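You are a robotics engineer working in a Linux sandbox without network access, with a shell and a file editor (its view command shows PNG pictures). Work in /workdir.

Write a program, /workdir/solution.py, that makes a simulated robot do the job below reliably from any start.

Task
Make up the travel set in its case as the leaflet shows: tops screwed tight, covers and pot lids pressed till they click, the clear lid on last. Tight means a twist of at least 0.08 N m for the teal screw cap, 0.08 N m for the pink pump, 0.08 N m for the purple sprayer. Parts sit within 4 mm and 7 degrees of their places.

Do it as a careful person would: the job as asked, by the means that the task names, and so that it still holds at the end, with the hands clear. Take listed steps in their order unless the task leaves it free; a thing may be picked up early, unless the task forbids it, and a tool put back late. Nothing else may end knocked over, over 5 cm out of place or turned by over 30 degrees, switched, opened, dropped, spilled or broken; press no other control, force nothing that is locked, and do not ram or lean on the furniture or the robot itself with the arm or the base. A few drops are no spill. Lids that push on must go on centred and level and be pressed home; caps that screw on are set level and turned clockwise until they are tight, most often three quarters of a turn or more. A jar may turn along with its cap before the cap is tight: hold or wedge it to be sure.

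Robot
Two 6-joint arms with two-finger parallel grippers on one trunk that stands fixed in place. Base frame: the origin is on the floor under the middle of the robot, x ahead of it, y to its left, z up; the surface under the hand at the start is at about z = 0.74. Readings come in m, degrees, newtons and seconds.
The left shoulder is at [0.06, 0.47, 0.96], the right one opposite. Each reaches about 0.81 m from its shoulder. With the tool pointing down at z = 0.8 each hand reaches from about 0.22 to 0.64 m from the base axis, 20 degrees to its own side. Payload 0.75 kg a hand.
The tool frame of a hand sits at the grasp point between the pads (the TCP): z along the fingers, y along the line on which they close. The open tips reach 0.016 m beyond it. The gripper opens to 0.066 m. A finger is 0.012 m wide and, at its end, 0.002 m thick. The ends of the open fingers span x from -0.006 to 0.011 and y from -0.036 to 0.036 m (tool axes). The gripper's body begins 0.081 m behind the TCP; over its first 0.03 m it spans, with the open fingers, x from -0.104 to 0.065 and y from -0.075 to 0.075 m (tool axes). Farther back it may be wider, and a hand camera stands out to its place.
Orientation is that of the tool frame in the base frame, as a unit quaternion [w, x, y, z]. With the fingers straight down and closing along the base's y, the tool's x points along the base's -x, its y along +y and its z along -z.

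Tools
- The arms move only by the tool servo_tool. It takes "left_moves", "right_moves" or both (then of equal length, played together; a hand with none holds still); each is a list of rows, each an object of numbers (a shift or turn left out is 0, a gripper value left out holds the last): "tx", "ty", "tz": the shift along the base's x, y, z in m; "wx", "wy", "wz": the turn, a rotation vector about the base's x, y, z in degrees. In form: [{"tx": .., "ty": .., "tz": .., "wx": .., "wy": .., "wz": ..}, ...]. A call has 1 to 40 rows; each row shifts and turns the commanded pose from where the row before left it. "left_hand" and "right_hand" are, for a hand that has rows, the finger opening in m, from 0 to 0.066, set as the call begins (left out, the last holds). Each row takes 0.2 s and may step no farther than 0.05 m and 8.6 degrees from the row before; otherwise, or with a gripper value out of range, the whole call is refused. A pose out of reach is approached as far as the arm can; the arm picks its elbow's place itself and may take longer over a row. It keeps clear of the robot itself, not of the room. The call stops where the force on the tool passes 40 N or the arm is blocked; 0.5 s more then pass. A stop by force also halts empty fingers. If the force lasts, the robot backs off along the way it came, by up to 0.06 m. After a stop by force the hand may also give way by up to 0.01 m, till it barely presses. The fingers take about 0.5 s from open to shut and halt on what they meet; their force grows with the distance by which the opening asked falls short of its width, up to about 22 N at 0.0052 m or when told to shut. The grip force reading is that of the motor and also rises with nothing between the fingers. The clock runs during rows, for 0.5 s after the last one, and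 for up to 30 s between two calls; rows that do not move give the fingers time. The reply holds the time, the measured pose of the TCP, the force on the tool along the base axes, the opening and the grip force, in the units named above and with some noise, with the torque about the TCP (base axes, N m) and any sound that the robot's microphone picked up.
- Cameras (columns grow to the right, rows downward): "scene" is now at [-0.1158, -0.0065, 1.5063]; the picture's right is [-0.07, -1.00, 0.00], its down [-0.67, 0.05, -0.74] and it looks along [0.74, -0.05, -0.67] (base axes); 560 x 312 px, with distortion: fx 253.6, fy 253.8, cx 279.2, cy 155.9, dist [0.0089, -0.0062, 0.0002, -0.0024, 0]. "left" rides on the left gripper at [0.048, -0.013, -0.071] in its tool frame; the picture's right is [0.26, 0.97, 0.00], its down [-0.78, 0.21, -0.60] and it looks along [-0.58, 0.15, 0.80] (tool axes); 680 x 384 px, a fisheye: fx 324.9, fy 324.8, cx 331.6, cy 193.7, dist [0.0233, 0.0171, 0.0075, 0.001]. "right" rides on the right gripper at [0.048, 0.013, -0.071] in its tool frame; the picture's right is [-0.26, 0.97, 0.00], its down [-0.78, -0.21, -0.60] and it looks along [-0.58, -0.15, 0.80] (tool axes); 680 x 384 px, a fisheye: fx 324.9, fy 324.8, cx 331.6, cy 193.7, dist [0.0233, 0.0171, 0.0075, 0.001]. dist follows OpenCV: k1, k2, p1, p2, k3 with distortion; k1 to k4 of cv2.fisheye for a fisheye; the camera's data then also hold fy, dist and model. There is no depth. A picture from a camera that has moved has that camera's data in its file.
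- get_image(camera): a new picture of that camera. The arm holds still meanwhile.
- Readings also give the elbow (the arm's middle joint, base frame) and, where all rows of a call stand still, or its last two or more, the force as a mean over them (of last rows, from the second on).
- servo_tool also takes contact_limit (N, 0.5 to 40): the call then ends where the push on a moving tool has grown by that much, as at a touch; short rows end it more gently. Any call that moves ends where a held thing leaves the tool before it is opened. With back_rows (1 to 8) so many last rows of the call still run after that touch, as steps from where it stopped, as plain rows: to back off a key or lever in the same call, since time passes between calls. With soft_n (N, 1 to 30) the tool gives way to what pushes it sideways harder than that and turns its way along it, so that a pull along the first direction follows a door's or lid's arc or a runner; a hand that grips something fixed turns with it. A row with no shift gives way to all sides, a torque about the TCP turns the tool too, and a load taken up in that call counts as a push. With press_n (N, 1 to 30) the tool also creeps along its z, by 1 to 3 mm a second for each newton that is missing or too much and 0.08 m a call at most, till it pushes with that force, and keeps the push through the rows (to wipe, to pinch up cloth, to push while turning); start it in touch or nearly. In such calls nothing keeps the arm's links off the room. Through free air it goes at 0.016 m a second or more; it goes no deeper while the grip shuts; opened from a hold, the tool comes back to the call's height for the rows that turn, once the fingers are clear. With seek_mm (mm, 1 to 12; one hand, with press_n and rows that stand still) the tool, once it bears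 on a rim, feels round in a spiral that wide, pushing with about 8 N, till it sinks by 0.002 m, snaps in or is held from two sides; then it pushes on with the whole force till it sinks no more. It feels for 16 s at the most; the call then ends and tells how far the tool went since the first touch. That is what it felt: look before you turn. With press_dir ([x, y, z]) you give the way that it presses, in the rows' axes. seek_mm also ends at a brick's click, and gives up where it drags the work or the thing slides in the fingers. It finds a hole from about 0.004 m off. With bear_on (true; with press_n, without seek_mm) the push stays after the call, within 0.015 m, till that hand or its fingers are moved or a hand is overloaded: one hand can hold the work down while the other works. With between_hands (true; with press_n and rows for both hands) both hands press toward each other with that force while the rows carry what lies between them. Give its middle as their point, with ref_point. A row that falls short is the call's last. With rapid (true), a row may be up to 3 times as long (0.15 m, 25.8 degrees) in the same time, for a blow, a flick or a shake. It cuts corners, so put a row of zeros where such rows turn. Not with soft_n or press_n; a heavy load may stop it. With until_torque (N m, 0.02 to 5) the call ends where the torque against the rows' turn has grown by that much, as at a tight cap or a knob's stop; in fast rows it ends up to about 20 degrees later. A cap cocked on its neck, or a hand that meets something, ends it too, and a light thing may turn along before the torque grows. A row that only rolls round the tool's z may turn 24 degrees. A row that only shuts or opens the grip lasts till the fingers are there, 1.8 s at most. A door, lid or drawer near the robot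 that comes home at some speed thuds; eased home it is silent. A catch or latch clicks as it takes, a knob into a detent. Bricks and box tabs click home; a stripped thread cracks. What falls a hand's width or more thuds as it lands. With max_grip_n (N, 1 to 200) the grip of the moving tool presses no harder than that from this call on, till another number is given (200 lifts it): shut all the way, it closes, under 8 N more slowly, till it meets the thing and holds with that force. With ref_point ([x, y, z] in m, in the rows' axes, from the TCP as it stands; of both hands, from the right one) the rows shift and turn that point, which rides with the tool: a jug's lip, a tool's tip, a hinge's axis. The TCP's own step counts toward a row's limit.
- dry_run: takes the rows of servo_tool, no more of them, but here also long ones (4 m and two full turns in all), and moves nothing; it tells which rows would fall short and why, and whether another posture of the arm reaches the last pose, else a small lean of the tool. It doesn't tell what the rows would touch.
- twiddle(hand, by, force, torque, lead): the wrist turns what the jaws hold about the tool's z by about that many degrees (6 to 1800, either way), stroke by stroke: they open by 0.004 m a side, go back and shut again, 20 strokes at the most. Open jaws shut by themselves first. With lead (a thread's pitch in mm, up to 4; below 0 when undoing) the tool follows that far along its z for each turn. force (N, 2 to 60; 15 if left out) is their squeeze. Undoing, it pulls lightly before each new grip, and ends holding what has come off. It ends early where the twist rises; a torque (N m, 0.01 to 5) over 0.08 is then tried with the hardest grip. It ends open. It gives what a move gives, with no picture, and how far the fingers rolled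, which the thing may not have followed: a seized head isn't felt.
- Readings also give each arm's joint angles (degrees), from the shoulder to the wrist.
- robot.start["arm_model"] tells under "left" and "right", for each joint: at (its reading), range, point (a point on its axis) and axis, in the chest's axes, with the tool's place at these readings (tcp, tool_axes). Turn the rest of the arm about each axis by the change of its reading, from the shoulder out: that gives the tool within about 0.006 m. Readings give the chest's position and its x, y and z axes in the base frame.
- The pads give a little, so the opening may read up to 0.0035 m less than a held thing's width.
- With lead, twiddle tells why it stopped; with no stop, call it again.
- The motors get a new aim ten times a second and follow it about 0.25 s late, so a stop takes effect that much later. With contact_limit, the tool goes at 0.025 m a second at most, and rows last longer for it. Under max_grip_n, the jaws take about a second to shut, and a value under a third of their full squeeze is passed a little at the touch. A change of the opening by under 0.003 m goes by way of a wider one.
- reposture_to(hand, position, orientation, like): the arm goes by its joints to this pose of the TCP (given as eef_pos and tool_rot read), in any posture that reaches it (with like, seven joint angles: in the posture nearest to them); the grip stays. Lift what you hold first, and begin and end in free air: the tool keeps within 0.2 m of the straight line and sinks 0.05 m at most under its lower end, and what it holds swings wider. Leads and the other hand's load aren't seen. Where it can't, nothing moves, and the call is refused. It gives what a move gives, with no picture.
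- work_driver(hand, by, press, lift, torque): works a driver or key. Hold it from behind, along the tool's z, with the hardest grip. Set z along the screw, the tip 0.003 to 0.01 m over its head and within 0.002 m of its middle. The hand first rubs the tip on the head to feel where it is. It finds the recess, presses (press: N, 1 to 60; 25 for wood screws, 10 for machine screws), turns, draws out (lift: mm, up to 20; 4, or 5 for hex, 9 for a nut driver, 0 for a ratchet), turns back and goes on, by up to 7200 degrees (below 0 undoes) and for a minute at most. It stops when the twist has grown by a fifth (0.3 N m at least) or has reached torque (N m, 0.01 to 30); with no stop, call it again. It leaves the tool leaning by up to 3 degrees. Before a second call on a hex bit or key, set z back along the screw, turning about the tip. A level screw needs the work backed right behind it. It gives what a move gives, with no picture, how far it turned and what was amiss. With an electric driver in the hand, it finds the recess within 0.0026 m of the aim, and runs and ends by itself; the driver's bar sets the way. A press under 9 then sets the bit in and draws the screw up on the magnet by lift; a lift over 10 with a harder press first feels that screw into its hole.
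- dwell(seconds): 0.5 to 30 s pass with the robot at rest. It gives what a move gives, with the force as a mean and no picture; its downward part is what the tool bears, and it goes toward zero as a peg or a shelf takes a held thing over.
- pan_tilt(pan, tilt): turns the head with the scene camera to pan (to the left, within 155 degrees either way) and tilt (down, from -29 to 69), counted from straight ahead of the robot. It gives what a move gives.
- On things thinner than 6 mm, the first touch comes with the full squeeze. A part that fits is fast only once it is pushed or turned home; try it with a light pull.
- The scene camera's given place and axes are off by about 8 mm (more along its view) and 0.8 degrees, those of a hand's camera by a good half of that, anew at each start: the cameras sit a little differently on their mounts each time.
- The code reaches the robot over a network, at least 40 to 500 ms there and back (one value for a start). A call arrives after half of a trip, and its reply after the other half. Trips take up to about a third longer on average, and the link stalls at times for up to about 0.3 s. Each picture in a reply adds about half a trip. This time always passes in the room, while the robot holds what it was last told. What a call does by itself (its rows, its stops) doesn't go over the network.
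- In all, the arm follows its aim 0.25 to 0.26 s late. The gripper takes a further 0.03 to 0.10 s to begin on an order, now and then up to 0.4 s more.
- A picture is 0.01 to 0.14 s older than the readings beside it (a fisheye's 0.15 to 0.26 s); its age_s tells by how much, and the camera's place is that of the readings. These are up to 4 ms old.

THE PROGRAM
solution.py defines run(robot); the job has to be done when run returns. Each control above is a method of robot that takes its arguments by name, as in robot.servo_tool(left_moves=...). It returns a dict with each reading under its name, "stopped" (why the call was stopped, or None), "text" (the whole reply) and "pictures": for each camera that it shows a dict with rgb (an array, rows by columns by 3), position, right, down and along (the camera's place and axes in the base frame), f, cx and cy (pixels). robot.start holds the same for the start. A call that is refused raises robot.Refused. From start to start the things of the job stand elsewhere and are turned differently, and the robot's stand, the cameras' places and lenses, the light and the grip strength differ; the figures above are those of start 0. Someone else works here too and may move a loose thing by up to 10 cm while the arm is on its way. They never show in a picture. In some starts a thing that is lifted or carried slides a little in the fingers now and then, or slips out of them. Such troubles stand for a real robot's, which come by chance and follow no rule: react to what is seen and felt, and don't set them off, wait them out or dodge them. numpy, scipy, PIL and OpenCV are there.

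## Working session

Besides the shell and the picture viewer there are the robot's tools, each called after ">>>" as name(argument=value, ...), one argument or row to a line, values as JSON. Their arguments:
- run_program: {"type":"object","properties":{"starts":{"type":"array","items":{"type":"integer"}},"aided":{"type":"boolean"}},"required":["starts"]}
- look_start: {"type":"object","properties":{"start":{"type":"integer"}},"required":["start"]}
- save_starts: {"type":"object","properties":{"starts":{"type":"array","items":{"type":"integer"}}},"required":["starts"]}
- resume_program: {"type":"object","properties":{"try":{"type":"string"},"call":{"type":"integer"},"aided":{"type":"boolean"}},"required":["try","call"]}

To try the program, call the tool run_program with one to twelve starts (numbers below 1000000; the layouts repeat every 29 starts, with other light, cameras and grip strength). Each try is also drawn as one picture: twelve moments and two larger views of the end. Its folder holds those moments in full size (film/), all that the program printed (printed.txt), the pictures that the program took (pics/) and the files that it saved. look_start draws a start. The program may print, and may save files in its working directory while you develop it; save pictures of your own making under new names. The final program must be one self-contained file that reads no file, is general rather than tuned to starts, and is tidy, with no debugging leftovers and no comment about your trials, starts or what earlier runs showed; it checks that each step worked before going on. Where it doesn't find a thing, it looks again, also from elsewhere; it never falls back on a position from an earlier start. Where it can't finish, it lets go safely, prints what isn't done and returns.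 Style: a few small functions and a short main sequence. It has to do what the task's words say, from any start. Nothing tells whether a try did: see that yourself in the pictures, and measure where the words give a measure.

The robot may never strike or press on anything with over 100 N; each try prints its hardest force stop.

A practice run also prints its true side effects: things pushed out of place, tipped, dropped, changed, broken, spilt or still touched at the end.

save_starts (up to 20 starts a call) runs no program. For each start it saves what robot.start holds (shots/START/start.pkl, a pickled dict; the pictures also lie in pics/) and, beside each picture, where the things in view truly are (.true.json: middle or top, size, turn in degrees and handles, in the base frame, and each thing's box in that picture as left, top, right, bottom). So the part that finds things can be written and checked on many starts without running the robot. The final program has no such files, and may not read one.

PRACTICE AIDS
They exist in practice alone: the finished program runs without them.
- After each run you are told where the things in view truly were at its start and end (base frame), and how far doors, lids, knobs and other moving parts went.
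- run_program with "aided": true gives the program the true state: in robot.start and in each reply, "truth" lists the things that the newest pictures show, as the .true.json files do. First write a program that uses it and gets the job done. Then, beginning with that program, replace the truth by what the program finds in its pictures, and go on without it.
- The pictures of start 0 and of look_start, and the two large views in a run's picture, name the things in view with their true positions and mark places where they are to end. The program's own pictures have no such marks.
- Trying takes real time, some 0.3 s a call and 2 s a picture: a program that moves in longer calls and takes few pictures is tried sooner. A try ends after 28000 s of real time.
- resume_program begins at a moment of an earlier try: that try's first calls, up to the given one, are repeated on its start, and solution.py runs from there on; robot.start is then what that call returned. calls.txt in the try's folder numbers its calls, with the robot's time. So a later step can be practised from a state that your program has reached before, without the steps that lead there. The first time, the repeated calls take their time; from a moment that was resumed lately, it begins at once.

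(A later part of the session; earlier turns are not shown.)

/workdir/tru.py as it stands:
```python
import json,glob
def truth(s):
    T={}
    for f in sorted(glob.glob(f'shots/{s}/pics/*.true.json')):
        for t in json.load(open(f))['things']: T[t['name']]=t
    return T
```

View /workdir/v/all0.png

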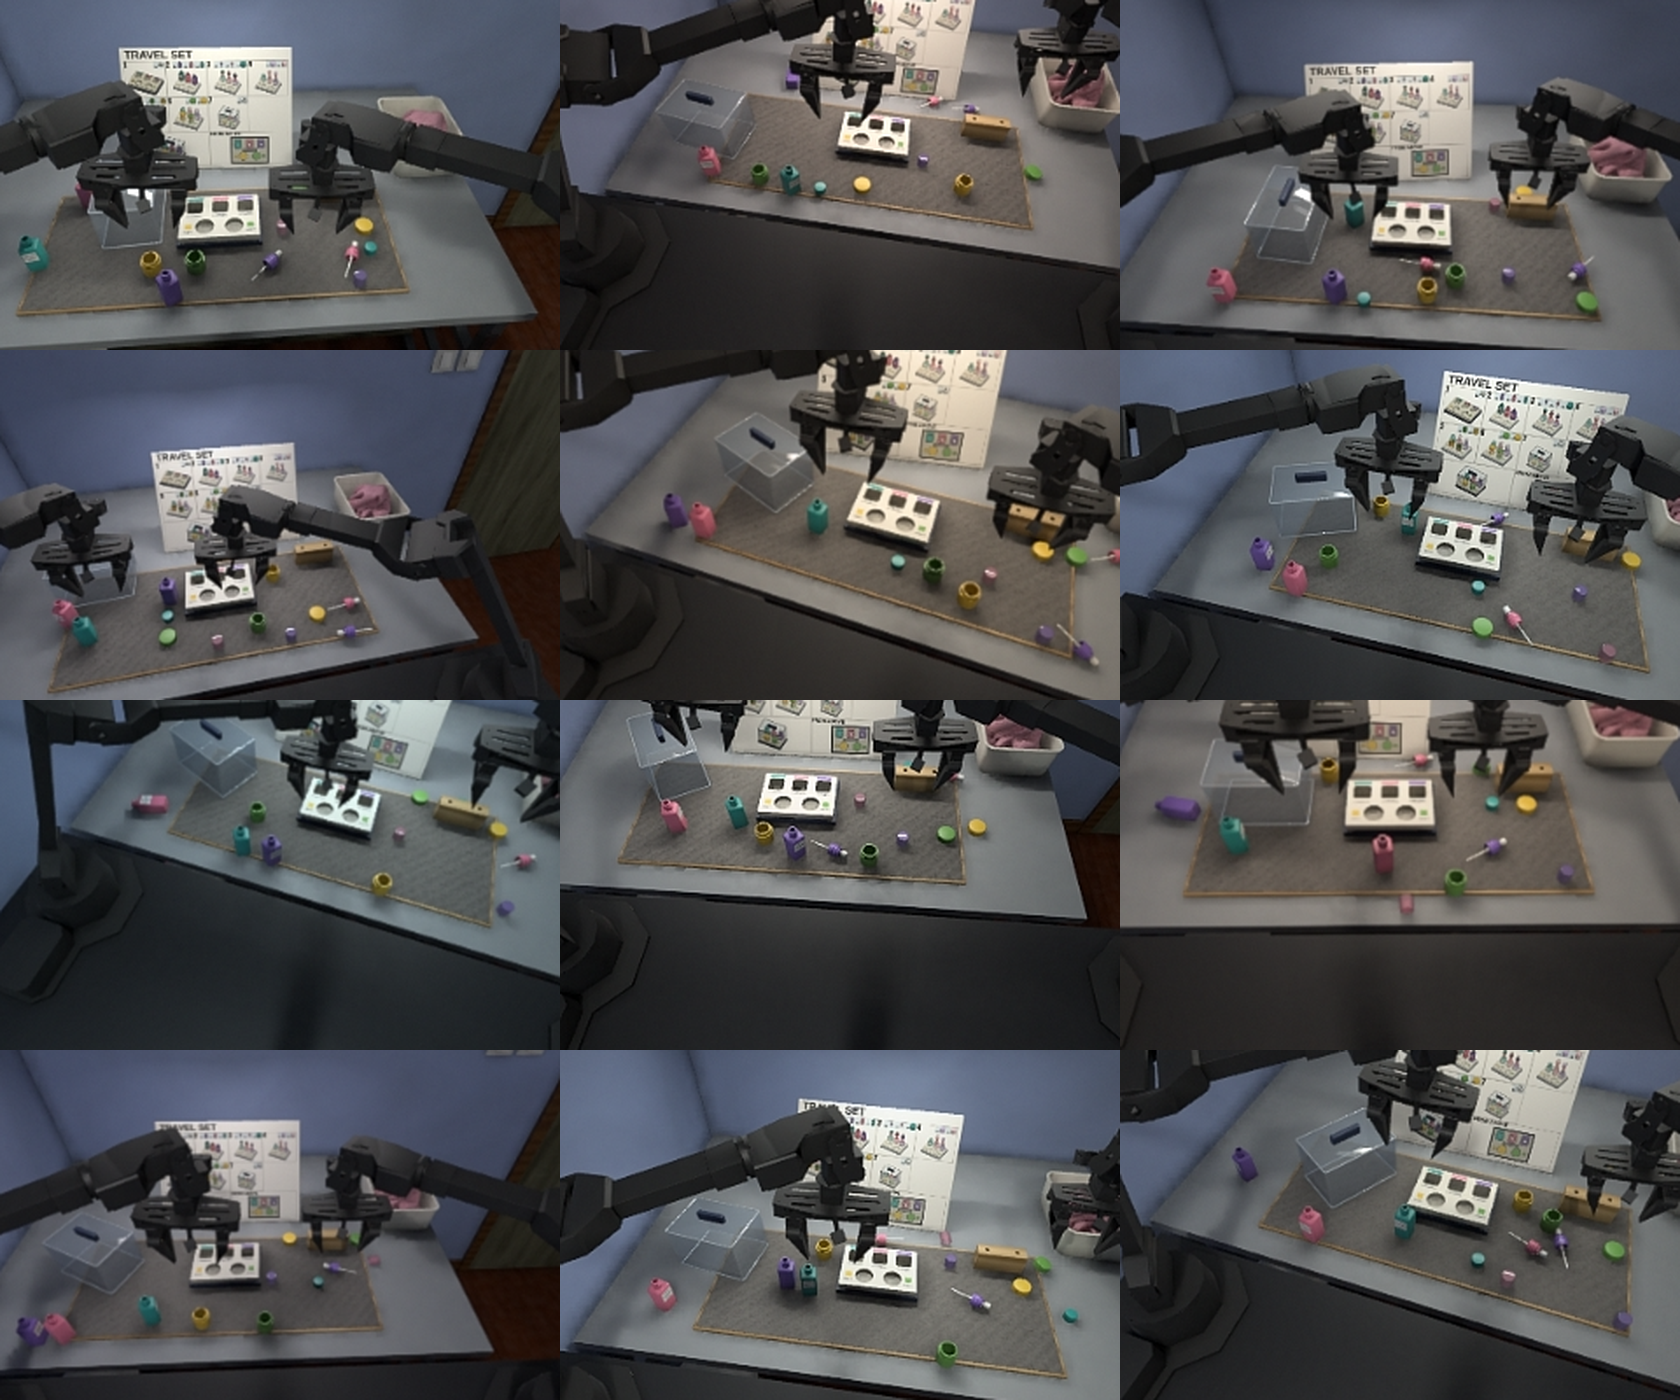

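View /workdir/v/all1.png

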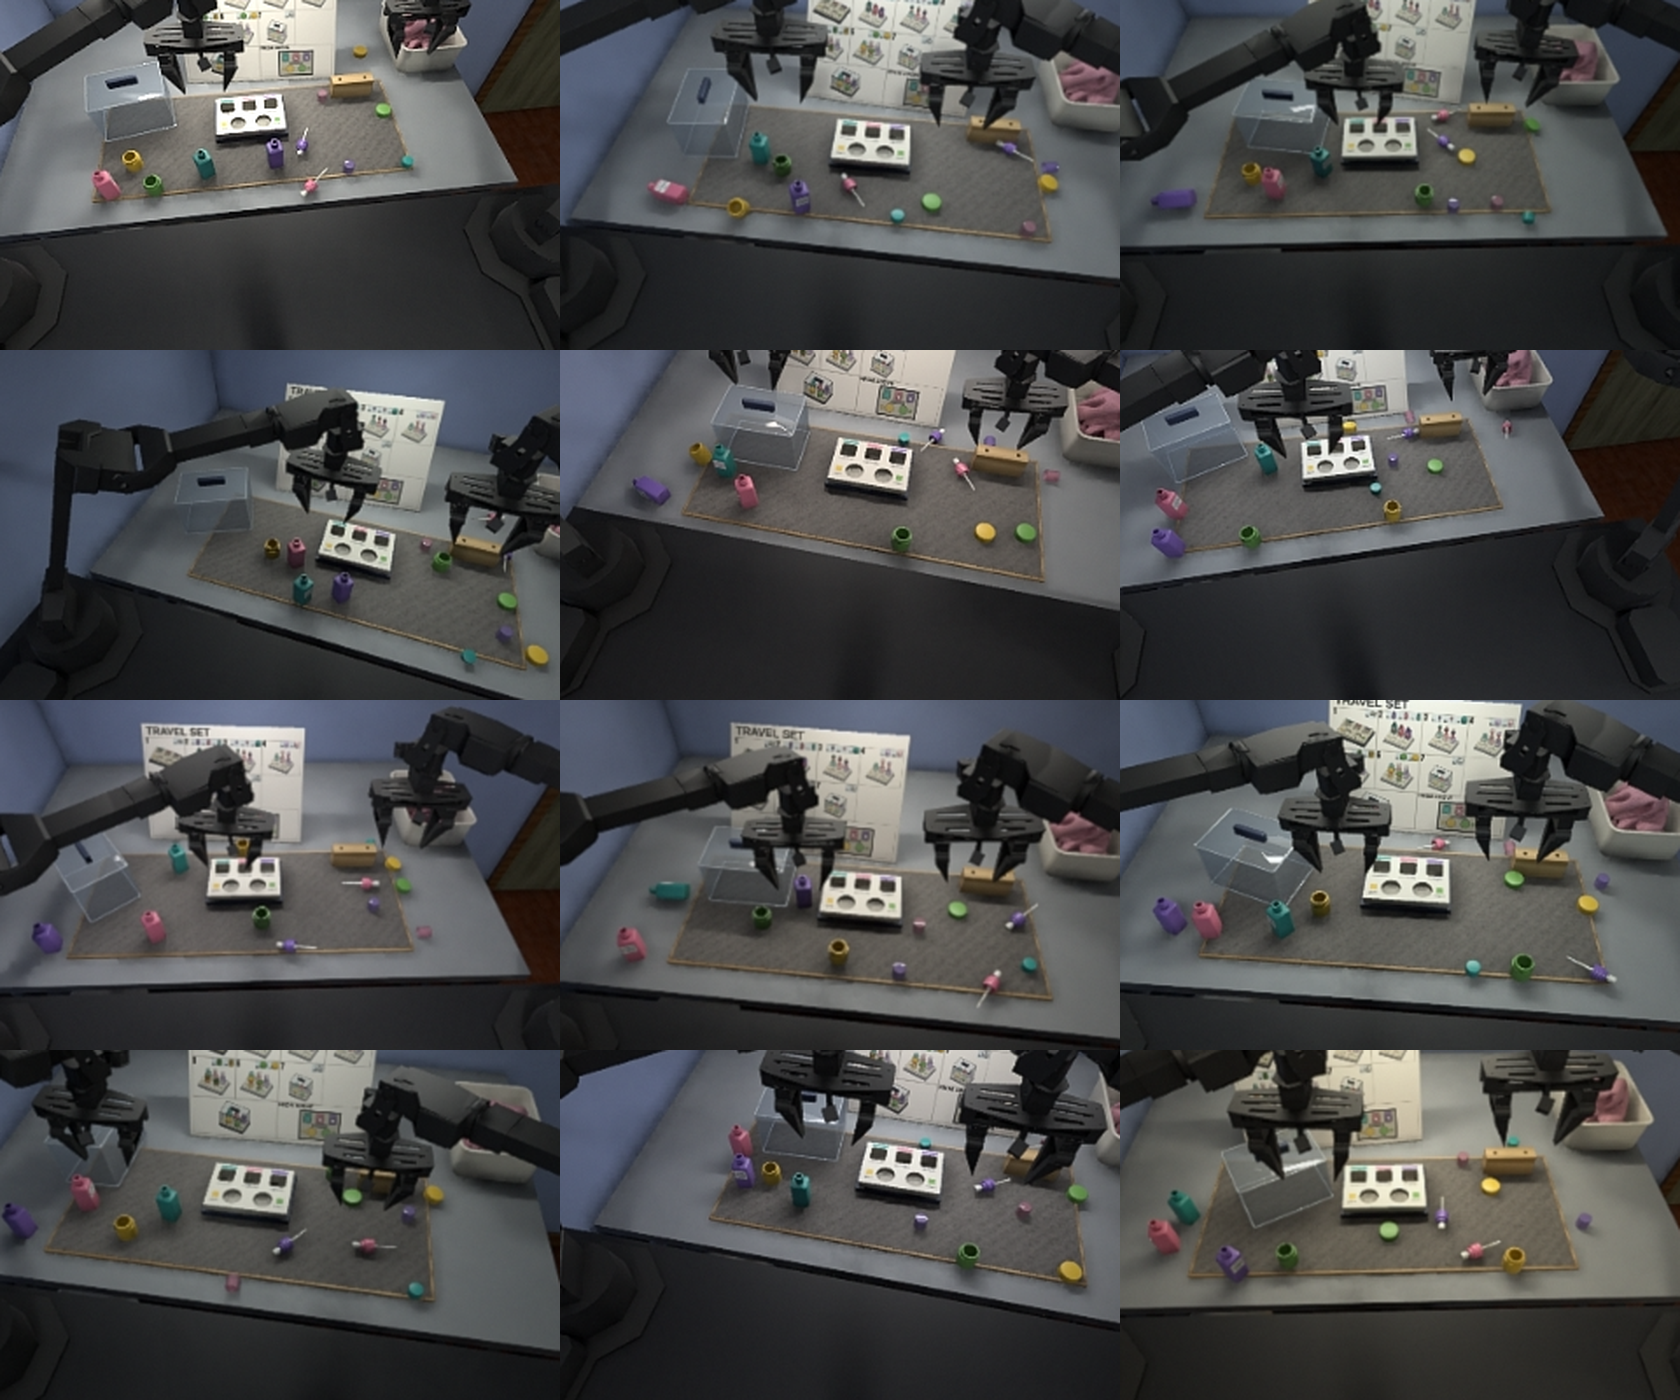

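```bash
cd /workdir && python3 -c "
from tru import *
import numpy as np
ab={'teal travel bottle':'tB','pink travel bottle':'kB','purple travel bottle':'pB','yellow travel pot':'yP','green travel pot':'gP','clear case lid':'LID','teal screw cap':'cap','pink pump':'pump','purple sprayer':'spr','pink pump cover':'kC','purple sprayer cover':'pC','yellow pot lid':'yL','green pot lid':'gL','travel case':'CASE','brown felt board':'BRD'}
for s in range(29):
    T=truth(s)
    print(s,' '.join(f\"{a}({T[n]['centre'][0]*1000:.0f},{T[n]['centre'][1]*1000:.0f}\"+(f\",y{T[n]['yaw']:.0f}\" if a in('CASE','BRD','LID') else '')+(f\",T{T[n]['tilt']}\" if T[n]['tilt'] and T[n]['tilt']!=88 else '')+')' for n,a in ab.items() if n in T))
"
```

```text
0 tB(463,438) kB(629,371) pB(366,158) yP(434,204) gP(432,115) LID(586,262,y-177) cap(450,-252) pump(424,-205) spr(419,-29) kC(518,-69) pC(376,-214) yL(513,-252) gL(646,-121) CASE(545,68,y-90) BRD(505,68,y-90)
1 tB(312,193) kB(332,396) pB(694,281,T90) yP(378,-203) gP(327,273) LID(447,435,y-101,T3) cap(318,126) pump(653,-120,T89) spr(642,-220,T105) kC(597,-294) pC(438,-109) yL(344,30) gL(455,-378,T13) CASE(495,18,y-90) BRD(455,18,y-90)
2 tB(512,153) kB(304,386) pB(316,163) yP(330,-20) gP(366,-77) LID(481,287,y177) cap(306,105) pump(397,-3) spr(411,-347) kC(576,-179) pC(379,-188) yL(635,-261) gL(331,-337) CASE(495,18,y-90) BRD(455,18,y-90)
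3 tB(413,334) kB(471,388) pB(493,146) yP(517,-131) gP(368,-68) LID(585,338,y92,T4) cap(434,151) pump(383,-294) spr(305,-297) kC(338,33) pC(324,-141) yL(372,-220) gL(377,149) CASE(495,18,y-90) BRD(455,18,y-90)
4 tB(419,263) kB(327,484) pB(336,557) yP(351,-68) gP(383,6) LID(514,426,y68) cap(382,77) pump(548,-328,T90) spr(322,-263,T110) kC(411,-100) pC(320,-208) yL(512,-194) gL(521,-260) CASE(495,118,y-90) BRD(455,118,y-90)
5 tB(531,146) kB(311,336) pB(358,433) yP(572,226) gP(393,295) LID(521,372,y-69) cap(399,-32) pump(328,-118) spr(596,-44) kC(310,-281) pC(434,-238) yL(554,-354) gL(309,-51) CASE(495,18,y-90) BRD(455,18,y-90)
6 tB(310,252) kB(355,521,T90) pB(308,180) yP(313,-71) gP(412,254) LID(536,415,y65) pump(481,-357,T90) spr(615,67,T105) kC(464,-85) pC(350,-333) yL(556,-308) gL(600,-116) CASE(495,68,y-90) BRD(455,68,y-90)
7 tB(426,298) kB(404,437) pB(351,156) yP(384,231) gP(343,-4) LID(580,492,y-150) cap(627,-92) pump(603,-183) spr(360,84) kC(499,24) pC(395,-76) yL(449,-247) gL(418,-174) CASE(495,168,y-90) BRD(455,168,y-90)
8 tB(408,312) kB(363,30) pB(500,454,T90) yP(594,148) gP(311,-101) LID(525,273,y-90) cap(507,-193) pump(635,-34,T90) spr(388,-167) kC(275,-12,T90) pC(332,-308) yL(505,-264) gL(614,-183,T23) CASE(495,18,y-90) BRD(455,18,y-90)
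9 tB(347,284) kB(308,474) pB(308,536) yP(332,165) gP(316,16) LID(515,456,y63) cap(431,-122) spr(471,-184) kC(504,-286,T90) pC(446,-1) yL(588,-56) gL(580,-252) CASE(495,118,y-90) BRD(455,118,y-90)
10 tB(431,170) kB(355,482) pB(443,223) yP(541,155) gP(305,-129) LID(511,404,y77,T4) cap(444,-402) pump(605,6) spr(452,-189) kC(639,-144,T90) pC(552,-150) yL(502,-308) gL(581,-371,T18) CASE(495,18,y-90) BRD(455,18,y-90)
11 tB(385,193) kB(316,370) pB(427,597) yP(534,-28) gP(499,-93) LID(501,366,y-34) cap(360,31) pump(430,-56) spr(443,-124) kC(335,-32) pC(317,-243) yL(724,-202) gL(473,-224) CASE(495,118,y-90) BRD(455,118,y-90)
12 tB(348,134) kB(318,353) pB(357,-32) yP(389,307) gP(315,253) LID(547,312,y-80) cap(314,-346) pump(286,-117,T105) spr(402,-107) kC(549,-181) pC(314,-203) yL(727,-330) gL(482,-333) CASE(495,18,y-90) BRD(455,18,y-90)
13 tB(438,265) kB(318,446,T90) pB(321,153) yP(290,278,T25) gP(410,211) LID(517,396,y5) cap(315,-50) pump(367,48) spr(519,-312) kC(314,-310) pC(488,-388,T90) yL(441,-375,T15) gL(358,-120) CASE(495,18,y-90) BRD(455,18,y-90)
14 tB(417,150) kB(361,248) pB(338,466,T90) yP(399,306) gP(335,-80) LID(541,245,y82) cap(281,-303,T90) pump(584,-155) spr(501,-129) kC(314,-238) pC(309,-142) yL(446,-189) gL(547,-370,T18) CASE(495,18,y-90) BRD(455,18,y-90)
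15 tB(321,113) kB(414,155) pB(353,30) yP(423,219) gP(510,-187) LID(505,405,y110,T4) cap(290,-247,T24) pump(717,-309,T90) spr(577,-340) kC(560,-149) pC(360,-318) yL(338,-383) gL(449,-333) CASE(495,18,y-90) BRD(455,18,y-90)
16 tB(378,388) kB(310,313) pB(291,535,T90) yP(402,460,T21) gP(275,-24) LID(475,323,y-90) cap(552,5) pump(472,-142) spr(565,-62,T90) kC(515,-337,T90) pC(585,-198,T89) yL(331,-191) gL(347,-273) CASE(445,68,y-90) BRD(405,68,y-90)
17 tB(506,190) kB(405,395) pB(305,387) yP(320,-92) gP(302,225) LID(586,352,y110,T4) cap(395,-64) pump(535,-447,T105) spr(559,-160) kC(633,-194,T89) pC(476,-120) yL(615,-22,T22) gL(442,-223) CASE(495,18,y-90) BRD(455,18,y-90)
18 tB(552,237) kB(351,262) pB(333,486) yP(602,76) gP(379,26) LID(496,425,y38) cap(628,-274,T89) pump(482,-219) spr(305,-50,T105) kC(343,-343,T89) pC(415,-239) yL(551,-319,T20) gL(478,-328,T14) CASE(495,68,y-90) BRD(455,68,y-90)
19 tB(469,453,T90) kB(314,467) pB(480,146) yP(347,54) gP(414,225) LID(525,273,y-90) cap(363,-325) pump(301,-238) spr(480,-332,T105) kC(433,-109) pC(320,-68) yL(617,-319,T19) gL(488,-195) CASE(495,18,y-90) BRD(455,18,y-90)
20 tB(368,252) kB(355,389) pB(364,466) yP(423,188) gP(309,-200) LID(504,329,y-108) cap(306,-113) pump(617,-34,T105) spr(320,-328) kC(628,-211,T90) pC(541,-399) yL(472,-354) gL(528,-209) CASE(495,18,y-90) BRD(455,18,y-90)
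21 tB(422,321) kB(424,501) pB(342,605) yP(363,395) gP(579,-6) LID(569,521,y179,T4) cap(310,-174) pump(396,-99) spr(383,67) kC(280,161,T89) pC(486,-164) yL(555,-222,T17) gL(518,-48) CASE(495,168,y-90) BRD(455,168,y-90)
22 tB(383,216) kB(488,386) pB(408,351) yP(428,297) gP(307,-134) LID(568,258,y-88) cap(595,-26) pump(650,-296,T90) spr(502,-181) kC(444,-244) pC(372,-38) yL(318,-327) gL(514,-359) CASE(495,18,y-90) BRD(455,18,y-90)
23 tB(446,432) kB(374,451) pB(304,301) yP(309,-230) gP(330,206) LID(506,238,y-62) cap(650,-293) pump(341,-172) spr(434,-103) kC(586,-163) pC(408,-397) yL(505,-216) gL(389,9) CASE(495,18,y-90) BRD(455,18,y-90)
24 tB(420,364) kB(345,587) pB(352,334) yP(327,246) gP(321,-127) LID(525,423,y-90) cap(449,288) pump(475,-76) spr(307,18) kC(438,-209) pC(470,-124) yL(562,28) gL(696,-201) CASE(495,168,y-90) BRD(455,168,y-90)
25 tB(561,144) kB(459,251) pB(342,440,T90) yP(651,139) gP(352,34) LID(653,332,y168) cap(496,-320) pump(574,-407,T105) spr(398,-41) kC(546,-113) pC(369,-360) yL(531,-241) gL(463,-138) CASE(545,18,y-90) BRD(505,18,y-90)
26 tB(400,230) kB(457,461) pB(448,337) yP(389,430) gP(360,331) LID(578,244,y-106) cap(506,-160) pump(524,-327) spr(362,-151) kC(635,-345) pC(387,-90) yL(436,-26) gL(361,-333) CASE(545,18,y-90) BRD(505,18,y-90)
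27 tB(390,467) kB(464,483,T90) pB(411,322) yP(301,-75) gP(379,-164) LID(525,273,y-90) cap(603,-205) pump(507,-429,T105) spr(297,-206,T90) kC(303,-253) pC(508,-206) yL(517,-149) gL(556,-349) CASE(495,18,y-90) BRD(455,18,y-90)
28 tB(349,119) kB(418,580) pB(315,467) yP(426,518,T14) gP(317,43) LID(497,357,y-169) cap(433,-27) pump(605,0) spr(555,-264,T90) kC(345,-291,T90) pC(485,-56) yL(295,-215,T22) gL(419,-221) CASE(495,118,y-90) BRD(455,118,y-90)
```

>>> look_start(
  start=6,
)

```text
time_s: 0.0
left_eef_pos: [0.3406, 0.0942, 0.9655]
left_tool_rot: [-0.006, 0.002, 1.0, 0.01]
left_ft_force: [0.4, -0.4, 0.5]
left_torque: [-0.04, -0.01, 0.0]
left_grip_width: 0.0661
left_finger_force: 0.0
left_joint angles: [53.3, 24.1, 0.0, 74.4, 0.0, 82.8, 53.0]
left_elbow: [0.1659, 0.3301, 1.2102]
right_eef_pos: [0.3068, -0.1762, 1.0789]
right_tool_rot: [-0.006, -0.003, 1.0, -0.008]
right_ft_force: [0.1, -0.3, -0.8]
right_torque: [0.0, 0.01, 0.01]
right_grip_width: 0.0663
right_finger_force: 0.0
right_joint angles: [50.0, 5.6, 0.0, 79.4, -0.1, 96.1, 49.7]
right_elbow: [0.1171, -0.4001, 1.2553]
chest position: [-0.0001, 0.0001, 0.96]
chest axes: [[1.0, 0.0004, 0.0], [-0.0004, 1.0, 0.0], [0.0, 0.0, 1.0]]
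head pan, tilt: [18.1, 59.0]
pictures: runs/003_start6/pics/000_scene.png, runs/003_start6/pics/000_right.png, runs/003_start6/pics/000_left.png
```

View /workdir/runs/003_start6/pics/000_left.png

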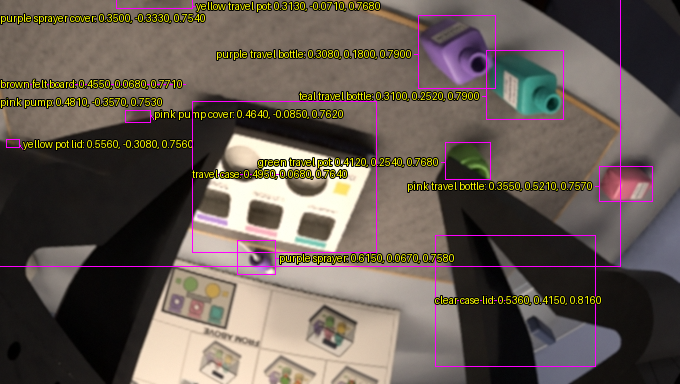

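```bash
cd /workdir && mkdir -p dev && cat > dev/base.py <<'E'
import numpy as np, cv2, pickle, time
from scipy.spatial.transform import Rotation as Rot
def rv(v): return Rot.from_rotvec(v,degrees=True).as_matrix()
def unit(v): v=np.asarray(v,float); return v/np.linalg.norm(v)
DOWN=np.diag([-1.,1,-1])
def tool(az,lean=0,roll=0):
    return rv([0,0,az])@rv([0,-lean,0])@DOWN@rv([0,0,roll])
class A:
    def __init__(s,robot,h):
        s.r=robot;s.h=h;s.take(robot.start); s.cp,s.cR=s.p.copy(),s.R.copy()
    def take(s,r):
        s.last=r;h=s.h
        s.p=np.array(r[h+'_eef_pos']);q=r[h+'_tool_rot'];s.R=Rot.from_quat(q,scalar_first=True).as_matrix()
        s.f=np.array(r[h+'_ft_force']);s.w=r[h+'_grip_width'];s.q=r[h+'_joint angles']
    def go(s,p,R=None,grip=None,step=.04,turn=8,still=0,say=True,**k):
        R=s.cR if R is None else R;p=np.array(p,float)
        d=p-s.cp;w=Rot.from_matrix(R@s.cR.T).as_rotvec(degrees=True)
        n=max(1,int(np.ceil(max(np.linalg.norm(d)/step,np.linalg.norm(w)/turn))))
        rows=[dict(zip(('tx','ty','tz','wx','wy','wz'),map(float,np.r_[d,w]/n)))]*n+[{'tx':0.}]*still
        if grip is not None:k[s.h+'_hand']=grip
        t=time.time()
        for i in range(0,len(rows),40):
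            r=s.r.servo_tool(**{s.h+'_moves':rows[i:i+40]},**k)
        s.take(r);s.cp,s.cR=p,R
        if say: print(s.h,'t%.1f'%r['time_s'],'real%.1f'%(time.time()-t),'cmd',(p*1e3).round(1),'err',((s.p-p)*1e3).round(1),Rot.from_matrix(s.R@R.T).as_rotvec(degrees=True).round(1),'F',s.f,'M',r[s.h+'_torque'],'w',s.w,'q',s.q,r['stopped'],list(r['pictures']))
        return r
    def pic(s,name=None):
        t=time.time();r=s.r.get_image(camera=s.h)
        if name: pickle.dump((r,s.last),open(name+'.pkl','wb'))
        return r
E
cat > dev/e1.py <<'E'
def run(robot):
    import os; print(os.getcwd(), os.listdir('.'), os.cpu_count())
    print([m for m in dir(robot) if not m.startswith('_')])
    L=A(robot,'left');R=A(robot,'right')
    r=R.go([.3,-.4,1.05]);print(r['text']);print(r.keys())
    R.go(R.cp);R.go(R.cp);R.go(R.cp,still=3)
    L.go([.3,.5,1.05])
    r=robot.pan_tilt(pan=0,tilt=50);print(r['text'],list(r['pictures']))
    t=time.time();r=robot.get_image(camera='scene');print(time.time()-t,r['text'],r.keys())
    for y,z in[(.22,.98),(.08,.98),(.2,.88),(.06,.88)]:
        L.go([.55,y,.98],tool(-20,45))
        L.go([.72,y,z+.03],tool(-20,50));L.pic('leaf%d_%d'%(y*100,z*100))
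        L.go([.6,y,.98],tool(-20,45))
    for i,(p,az,le) in enumerate([([.5,.09,.9],-40,5),([.5,.09,.83],-40,5),([.52,.09,.81],-40,20),([.48,.09,.85],0,0),([.5,.12,.85],-90,0)]):
        L.go(p,tool(az,le));L.pic('case%d'%i)
    print(robot.dry_run(left_moves=[dict(tx=.1,ty=-.1)])['text'])
    print(L.last.get('truth'))
E
cat dev/base.py dev/e1.py > solution.py
```

```text
(no output)
```

>>> run_program(
  starts=[0],
  aided=true,
)

```text
start 0: the program ran to its end; ended at 45 s after 34 calls; force stops 0; side effects: none; picture: runs/004_start0/film.png
truly, at the start (base frame, m): teal travel bottle middle [0.463, 0.438, 0.79], turned -80.0 degrees; pink travel bottle middle [0.629, 0.371, 0.79], turned 167.0 degrees; purple travel bottle middle [0.366, 0.158, 0.79], turned 123.0 degrees; yellow travel pot middle [0.434, 0.204, 0.768], turned 174.0 degrees; green travel pot middle [0.432, 0.115, 0.768], turned 75.0 degrees; clear case lid middle [0.586, 0.262, 0.816], turned -177.0 degrees; teal screw cap middle [0.45, -0.252, 0.757], turned 24.0 degrees; pink pump middle [0.424, -0.205, 0.76], turned 66.0 degrees; purple sprayer middle [0.419, -0.029, 0.76], turned 45.0 degrees; pink pump cover middle [0.518, -0.069, 0.762], turned -24.0 degrees; purple sprayer cover middle [0.376, -0.214, 0.762], turned 103.0 degrees; yellow pot lid middle [0.513, -0.252, 0.756], turned -134.0 degrees; green pot lid middle [0.646, -0.121, 0.756], turned -42.0 degrees; brown felt board middle [0.505, 0.068, 0.771], turned -90.0 degrees; travel case middle [0.545, 0.068, 0.764], turned -90.0 degrees
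truly, at the end (base frame, m): teal travel bottle middle [0.463, 0.438, 0.79], turned -80.0 degrees; pink travel bottle middle [0.629, 0.371, 0.79], turned 167.0 degrees; purple travel bottle middle [0.366, 0.158, 0.79], turned 123.0 degrees; yellow travel pot middle [0.434, 0.204, 0.768], turned 174.0 degrees; green travel pot middle [0.432, 0.115, 0.768], turned 75.0 degrees; clear case lid middle [0.586, 0.262, 0.816], turned -177.0 degrees; teal screw cap middle [0.45, -0.252, 0.757], turned 23.0 degrees; pink pump middle [0.424, -0.205, 0.76], turned 66.0 degrees; purple sprayer middle [0.419, -0.029, 0.76], turned 45.0 degrees; pink pump cover middle [0.518, -0.069, 0.762], turned -24.0 degrees; purple sprayer cover middle [0.376, -0.214, 0.762], turned 103.0 degrees; yellow pot lid middle [0.513, -0.252, 0.756], turned -134.0 degrees; green pot lid middle [0.646, -0.121, 0.756], turned -43.0 degrees; travel case middle [0.551, 0.065, 0.764], turned -91.0 degrees; brown felt board middle [0.505, 0.068, 0.771], turned -90.0 degrees; travel set leaflet middle [0.837, 0.095, 0.873], turned -92.0 degrees
1 (row 1: joint 2 at its end (1 is at the shoulder); short by 0.074 m and 0.0 degrees; no clear posture reaches the last pose from here)
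[{'name': 'teal travel bottle', 'centre': [0.463, 0.438, 0.79], 'size': [0.035, 0.035, 0.084], 'yaw': -80.0, 'tilt': 0, 'foot_top_z': [0.748, 0.832]}, {'name': 'pink travel bottle', 'centre': [0.629, 0.371, 0.79], 'size': [0.035, 0.035, 0.084], 'yaw': 167.0, 'tilt': 0, 'foot_top_z': [0.748, 0.832]}, {'name': 'purple travel bottle', 'centre': [0.366, 0.158, 0.79], 'size': [0.035, 0.035, 0.084], 'yaw': 123.0, 'tilt': 0, 'foot_top_z': [0.748, 0.832]}, {'name': 'yellow travel pot', 'centre': [0.434, 0.204, 0.768], 'size': [0.039, 0.039, 0.04], 'yaw': 174.0, 'tilt': 0, 'foot_top_z': [0.748, 0.788]}, {'name': 'green travel pot', 'centre': [0.432, 0.115, 0.768], 'size': [0.039, 0.039, 0.04], 'yaw': 75.0, 'tilt': 0, 'foot_top_z': [0.748, 0.788]}, {'name': 'clear case lid', 'centre': [0.586, 0.262, 0.816], 'size': [0.18, 0.126, 0.136], 'yaw': -177.0, 'tilt': 0, 'foot_top_z': [0.748, 0.884]}, {'name': 'teal screw cap', 'centre': [0.45, -0.252, 0.757], 'size': [0.026, 0.026, 0.018], 'yaw': 23.0, 'tilt': 0, 'foot_top_z': [0.748, 0.766]}, {'name': 'pink pump', 'centre': [0.424, -0.205, 0.76], 'size': [0.026, 0.026, 0.089], 'yaw': 66.0, 'tilt': 88, 'foot_top_z': [0.745, 0.775]}, {'name': 'purple sprayer', 'centre': [0.419, -0.029, 0.76], 'size': [0.026, 0.026, 0.089], 'yaw': 45.0, 'tilt': 88, 'foot_top_z': [0.745, 0.775]}, {'name': 'pink pump cover', 'centre': [0.518, -0.069, 0.762], 'size': [0.026, 0.026, 0.028], 'yaw': -24.0, 'tilt': 0, 'foot_top_z': [0.748, 0.776]}, {'name': 'purple sprayer cover', 'centre': [0.376, -0.214, 0.762], 'size': [0.026, 0.026, 0.028], 'yaw': 103.0, 'tilt': 0, 'foot_top_z': [0.748, 0.776]}, {'name': 'yellow pot lid', 'centre': [0.513, -0.252, 0.756], 'size': [0.04, 0.04, 0.016], 'yaw': -134.0, 'tilt': 0, 'foot_top_z': [0.748, 0.764]}, {'name': 'green pot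 lid', 'centre': [0.646, -0.121, 0.756], 'size': [0.04, 0.04, 0.016], 'yaw': -43.0, 'tilt': 0, 'foot_top_z': [0.748, 0.764]}, {'name': 'travel case', 'centre': [0.551, 0.065, 0.764], 'size': [0.184, 0.13, 0.032], 'yaw': -91.0, 'tilt': 0, 'foot_top_z': [0.748, 0.78]}, {'name': 'brown felt board', 'centre': [0.505, 0.068, 0.771], 'size': [0.76, 0.31, 0.062], 'yaw': -90.0, 'tilt': 0, 'foot_top_z': [0.74, 0.802]}, {'name': 'travel set leaflet', 'centre': [0.837, 0.095, 0.873], 'size': [0.42, 0.193, 0.265], 'yaw': -92.0, 'tilt': 0, 'foot_top_z': [0.74, 1.005]}]
```

```bash
cd /workdir; ls runs/004_start0 runs/004_start0/*/ | tr '\n' ' '; cut -c1-330 runs/004_start0/printed.txt | grep -v '^left_\|^right_\|^chest'; head -5 runs/004_start0/calls.txt
```

```text
runs/004_start0: calls.txt case0.pkl case1.pkl case2.pkl case3.pkl case4.pkl film film.png leaf20_88.pkl leaf22_98.pkl leaf6_88.pkl leaf8_98.pkl pics printed.txt solution.py  runs/004_start0/film/: 00_0s.png 01_6s.png 02_10s.png 03_10s.png 04_17s.png 05_22s.png 06_28s.png 07_33s.png 08_38s.png 09_38s.png 10_44s.png 11_45s.png  runs/004_start0/pics/: 000_left.json 000_left.png 000_right.json 000_right.png 000_scene.json 000_scene.png 008_scene.json 008_scene.png 011_left.json 011_left.png 016_left.json 016_left.png 021_left.json 021_left.png 026_left.json 026_left.png 030_left.json 030_left.png 032_left.json 032_left.png 035_left.json 035_left.png 037_left.json 037_left.png 040_left.json 040_left.png /workdir/runs/004_start0 ['.link', 'solution.py', 'printed.txt', 'pics'] 2
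['Refused', 'start']
right t2.3 real1.4 cmd [ 300. -400. 1050.] err [0.6 5.1 5.4] [ 0.6 -0.1 -0.2] F [ 2.2 -0.2  0.7] M [0.03, -0.04, -0.07] w 0.0661 q [17.5, -19.7, 0.0, 111.1, -0.2, 89.4, 17.4] None []
time_s: 2.3
right joints allow a turn about the tool's z of: [150.0, -190.0]
head pan, tilt: [-4.1, 42.0]
dict_keys(['stopped', 'text', 'time_s', 'left_eef_pos', 'left_tool_rot', 'left_ft_force', 'left_torque', 'left_grip_width', 'left_finger_force', 'left_joint angles', 'left_elbow', 'right_eef_pos', 'right_tool_rot', 'right_ft_force', 'right_torque', 'right_grip_width', 'right_finger_force', 'right_joint angles', 'right_elbow', "r
right t3.2 real0.5 cmd [ 300. -400. 1050.] err [0.1 5.  5.3] [ 0.7  0.  -0.1] F [2.1 1.7 1.9] M [0.02, -0.04, -0.08] w 0.0661 q [17.5, -19.7, 0.0, 111.2, -0.2, 89.5, 17.3] None []
right t4.2 real0.4 cmd [ 300. -400. 1050.] err [-0.2  5.   5.2] [ 0.6  0.1 -0. ] F [0.8 0.6 0.5] M [-0.01, 0.0, -0.03] w 0.0661 q [17.5, -19.8, 0.0, 111.2, -0.2, 89.6, 17.2] None []
right t5.8 real1.2 cmd [ 300. -400. 1050.] err [-0.3  4.9  5.2] [ 0.6  0.1 -0. ] F [ 2.1 -0.4 -0.5] M [-0.03, -0.07, -0.02] w 0.0661 q [17.5, -19.8, 0.0, 111.2, -0.2, 89.6, 17.2] None []
left t8.4 real1.7 cmd [ 300.  500. 1050.] err [ 0.  -0.7  4.8] [-1.   0.1  0.1] F [1.8 0.6 0.7] M [0.03, -0.04, 0.03] w 0.0659 q [-6.9, -21.6, 0.0, 112.8, -0.1, 89.7, -7.0] None []
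time_s: 9.8
head pan, tilt: [0.0, 49.9] []
0.6350836753845215 taken dict_keys(['stopped', 'text', 'taken', 'truth', 'pictures'])
left t13.0 real1.3 cmd [550. 220. 980.] err [-6.4  3.7 -2.9] [-0.2  1.5 -0.6] F [-2.   1.7 -0.2] M [0.05, 0.04, 0.03] w 0.0659 q [28.9, 13.7, 0.0, 99.0, -12.8, 24.4, 18.1] None []
left t14.8 real0.9 cmd [ 720.  220. 1010.] err [-1.1  0.1 -7.8] [-0.5  1.2 -0.8] F [-5.3  2.4 -1. ] M [-0.01, -0.02, -0.01] w 0.0659 q [20.5, 44.9, 0.0, 44.5, 1.2, 41.6, -0.4] None []
left t16.8 real1.0 cmd [600. 220. 980.] err [  0.9   2.  -11.9] [-0.1  1.7 -1. ] F [ 3.7 -0.3 -0.4] M [0.0, 0.02, -0.03] w 0.0659 q [25.6, 23.6, 0.0, 85.5, -5.8, 27.7, 8.9] None []
left t18.5 real1.0 cmd [550.  80. 980.] err [-2.5  2.7 -3.8] [-0.1  0.8 -0.9] F [-2.1  1.7  0.6] M [-0.04, 0.04, 0.0] w 0.0659 q [43.3, 29.6, 0.0, 74.4, -25.8, 36.8, 37.7] None []
left t20.2 real0.8 cmd [ 720.   80. 1010.] err [-48.    1.  -18.3] [ 0.5  2.5 -0.7] F [-4.1  2.1  0.7] M [-0.03, -0.01, 0.04] w 0.0659 q [35.3, 59.5, 0.0, 17.8, -12.6, 56.7, 17.2] None []
left t22.3 real1.0 cmd [600.  80. 980.] err [-47.4   1.8 -24.4] [ 1.   2.4 -0.5] F [ 3.  -3.   0.2] M [0.01, 0.04, 0.0] w 0.0659 q [42.9, 32.4, 0.0, 72.7, -25.1, 37.6, 37.2] None []
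left t23.8 real1.3 cmd [550. 200. 980.] err [-46.4   0.2 -15.8] [ 0.5  2.5 -0.6] F [ 2.4 -1.5 -0.5] M [-0.02, 0.01, 0.0] w 0.0659 q [34.9, 11.3, 0.0, 104.6, -23.3, 24.2, 32.3] None []
left t25.6 real1.0 cmd [720. 200. 910.] err [-54.2   1.8 -13.6] [ 0.4  2.2 -0.7] F [-3.6  1.5 -0.3] M [-0.02, 0.0, -0.04] w 0.0659 q [24.7, 40.3, 0.0, 73.1, -8.1, 19.0, 10.6] None []
left t27.6 real1.0 cmd [600. 200. 980.] err [-47.6   0.6 -20.4] [ 0.2  2.2 -0.8] F [ 3.1 -1.6 -0.9] M [-0.08, -0.08, -0.02] w 0.0659 q [31.0, 18.5, 0.0, 95.0, -15.6, 24.9, 22.0] None []
left t29.2 real1.0 cmd [550.  60. 980.] err [-51.6   4.2 -11.6] [ 0.4  1.7 -1. ] F [-2.   2.3 -0.3] M [-0.01, 0.0, -0.04] w 0.0659 q [48.9, 26.3, 0.0, 80.9, -31.5, 37.3, 47.1] None []
left t31.2 real0.9 cmd [720.  60. 910.] err [-49.6   4.5 -18.3] [ 0.5  2.3 -0.6] F [-5.4  2.9  0.8] M [0.02, 0.01, 0.01] w 0.0659 q [36.8, 60.9, 0.0, 34.4, -18.4, 39.7, 25.6] None []
left t33.2 real0.7 cmd [600.  60. 980.] err [-45.8   2.9 -25.5] [ 0.8  2.3 -0.8] F [ 2.8 -3.8 -1. ] M [-0.01, -0.04, -0.03] w 0.0659 q [44.3, 35.4, 0.0, 67.8, -25.1, 39.5, 37.7] None []
left t35.1 real1.0 cmd [500.  90. 900.] err [-49.5   4.4  -8.9] [0.5 1.9 0.1] F [-3.5  3.5  0.1] M [0.0, -0.06, 0.04] w 0.0659 q [43.7, 39.6, 0.0, 62.5, 0.6, 74.7, 3.6] None []
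left t36.7 real0.5 cmd [500.  90. 830.] err [-48.4   2.2  -5.4] [0.1 1.7 0. ] F [ 0.  -0.5  1.2] M [0.01, 0.01, 0.02] w 0.0659 q [43.7, 44.2, 0.0, 67.2, 0.8, 64.9, 3.4] None []
left t38.3 real0.7 cmd [520.  90. 810.] err [-54.7   1.4 -14.9] [ 1.   3.  -0.5] F [-1.5  0.7  3.9] M [0.18, -0.11, 0.22] w 0.066 q [42.9, 41.2, 0.0, 81.2, 0.6, 40.5, 2.1] None []
left t40.7 real1.2 cmd [480.  90. 850.] err [-48.4   6.4  -9.6] [ 0.1  1.  -0.3] F [-2.6  2.4  0.7] M [0.02, -0.03, -0.02] w 0.066 q [44.9, 42.7, 0.0, 66.8, 0.7, 71.4, 44.3] None []
left t44.3 real1.5 cmd [500. 120. 850.] err [-51.6   1.2  -8.6] [1.2 2.3 0.2] F [-3.1  1.9  0.9] M [-0.02, -0.04, 0.0] w 0.066 q [41.7, 42.9, 0.0, 66.2, 0.6, 73.5, -48.4] None []
left hand would fall short: row 1 (row 1: joint 2 at its end (1 is at the shoulder); short by 0.074 m and 0.0 degrees; no clear posture reaches the last pose from here)
[{'name': 'teal travel bottle', 'centre': [0.463, 0.438, 0.79], 'size': [0.035, 0.035, 0.084], 'yaw': -80.0, 'tilt': 0, 'foot_top_z': [0.748, 0.832]}, {'name': 'pink travel bottle', 'centre': [0.629, 0.371, 0.79], 'size': [0.035, 0.035, 0.084], 'yaw': 167.0, 'tilt': 0, 'foot_top_z': [0.748, 0.832]}, {'name': 'purple travel bottl
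1 2.3 s servo_tool
2 3.2 s servo_tool
3 4.2 s servo_tool
4 5.8 s servo_tool
5 8.4 s servo_tool
```

View /workdir/runs/004_start0/film.png

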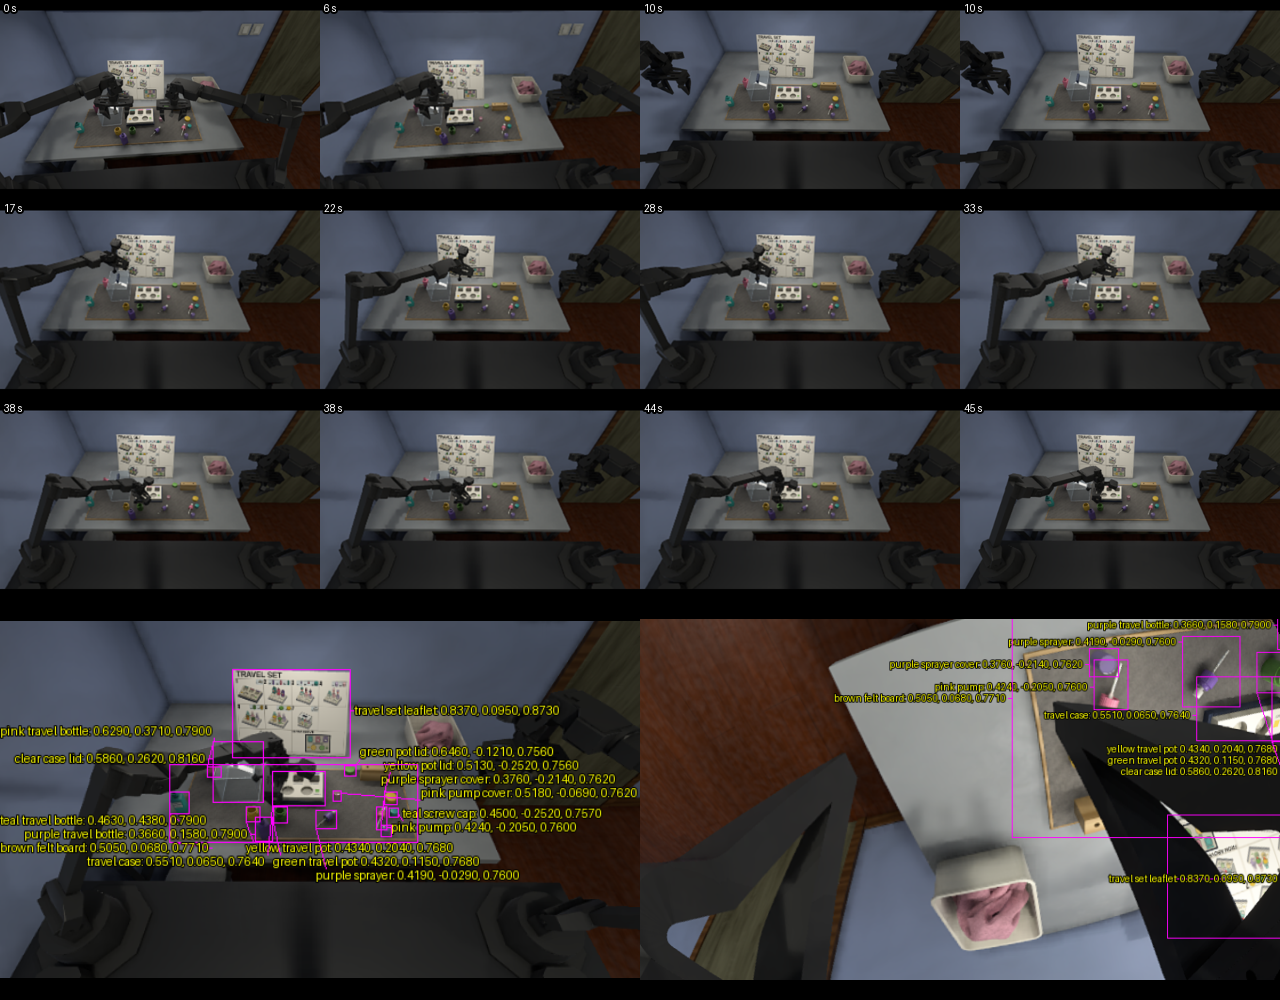

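```bash
cd /workdir && cat > dev/mont.py <<'E'
import sys
from PIL import Image, ImageDraw
def mont(files,out='v/a.png',cols=2,scale=1,rot=True,crop=None):
    ims=[]
    for f in files:
        im=(Image.open(f) if isinstance(f,str) else Image.fromarray(f)).convert('RGB')
        if crop: im=im.crop(crop)
        if rot and not(isinstance(f,str) and 'scene' in f): im=im.rotate(180)
        im=im.resize((int(im.width*scale),int(im.height*scale)),Image.LANCZOS)
        if isinstance(f,str): ImageDraw.Draw(im).text((3,3),f.split('/')[-1],fill=(255,255,0))
        ims.append(im)
    w=max(i.width for i in ims);h=max(i.height for i in ims)
    W=Image.new('RGB',(w*min(cols,len(ims)),h*((len(ims)+cols-1)//cols)))
    for i,im in enumerate(ims): W.paste(im,(i%cols*w,i//cols*h))
    W.save(out)
if __name__=='__main__':
    mont(sys.argv[4:],sys.argv[1],int(sys.argv[2]),float(sys.argv[3]))
E
P=runs/004_start0/pics; python3 dev/mont.py v/a.png 1 2.2 $P/011_left.png $P/026_left.png;  python3 dev/mont.py v/b.png 2 1.2 $P/030_left.png $P/032_left.png $P/037_left.png $P/021_left.png
```

```text
(no output)
```

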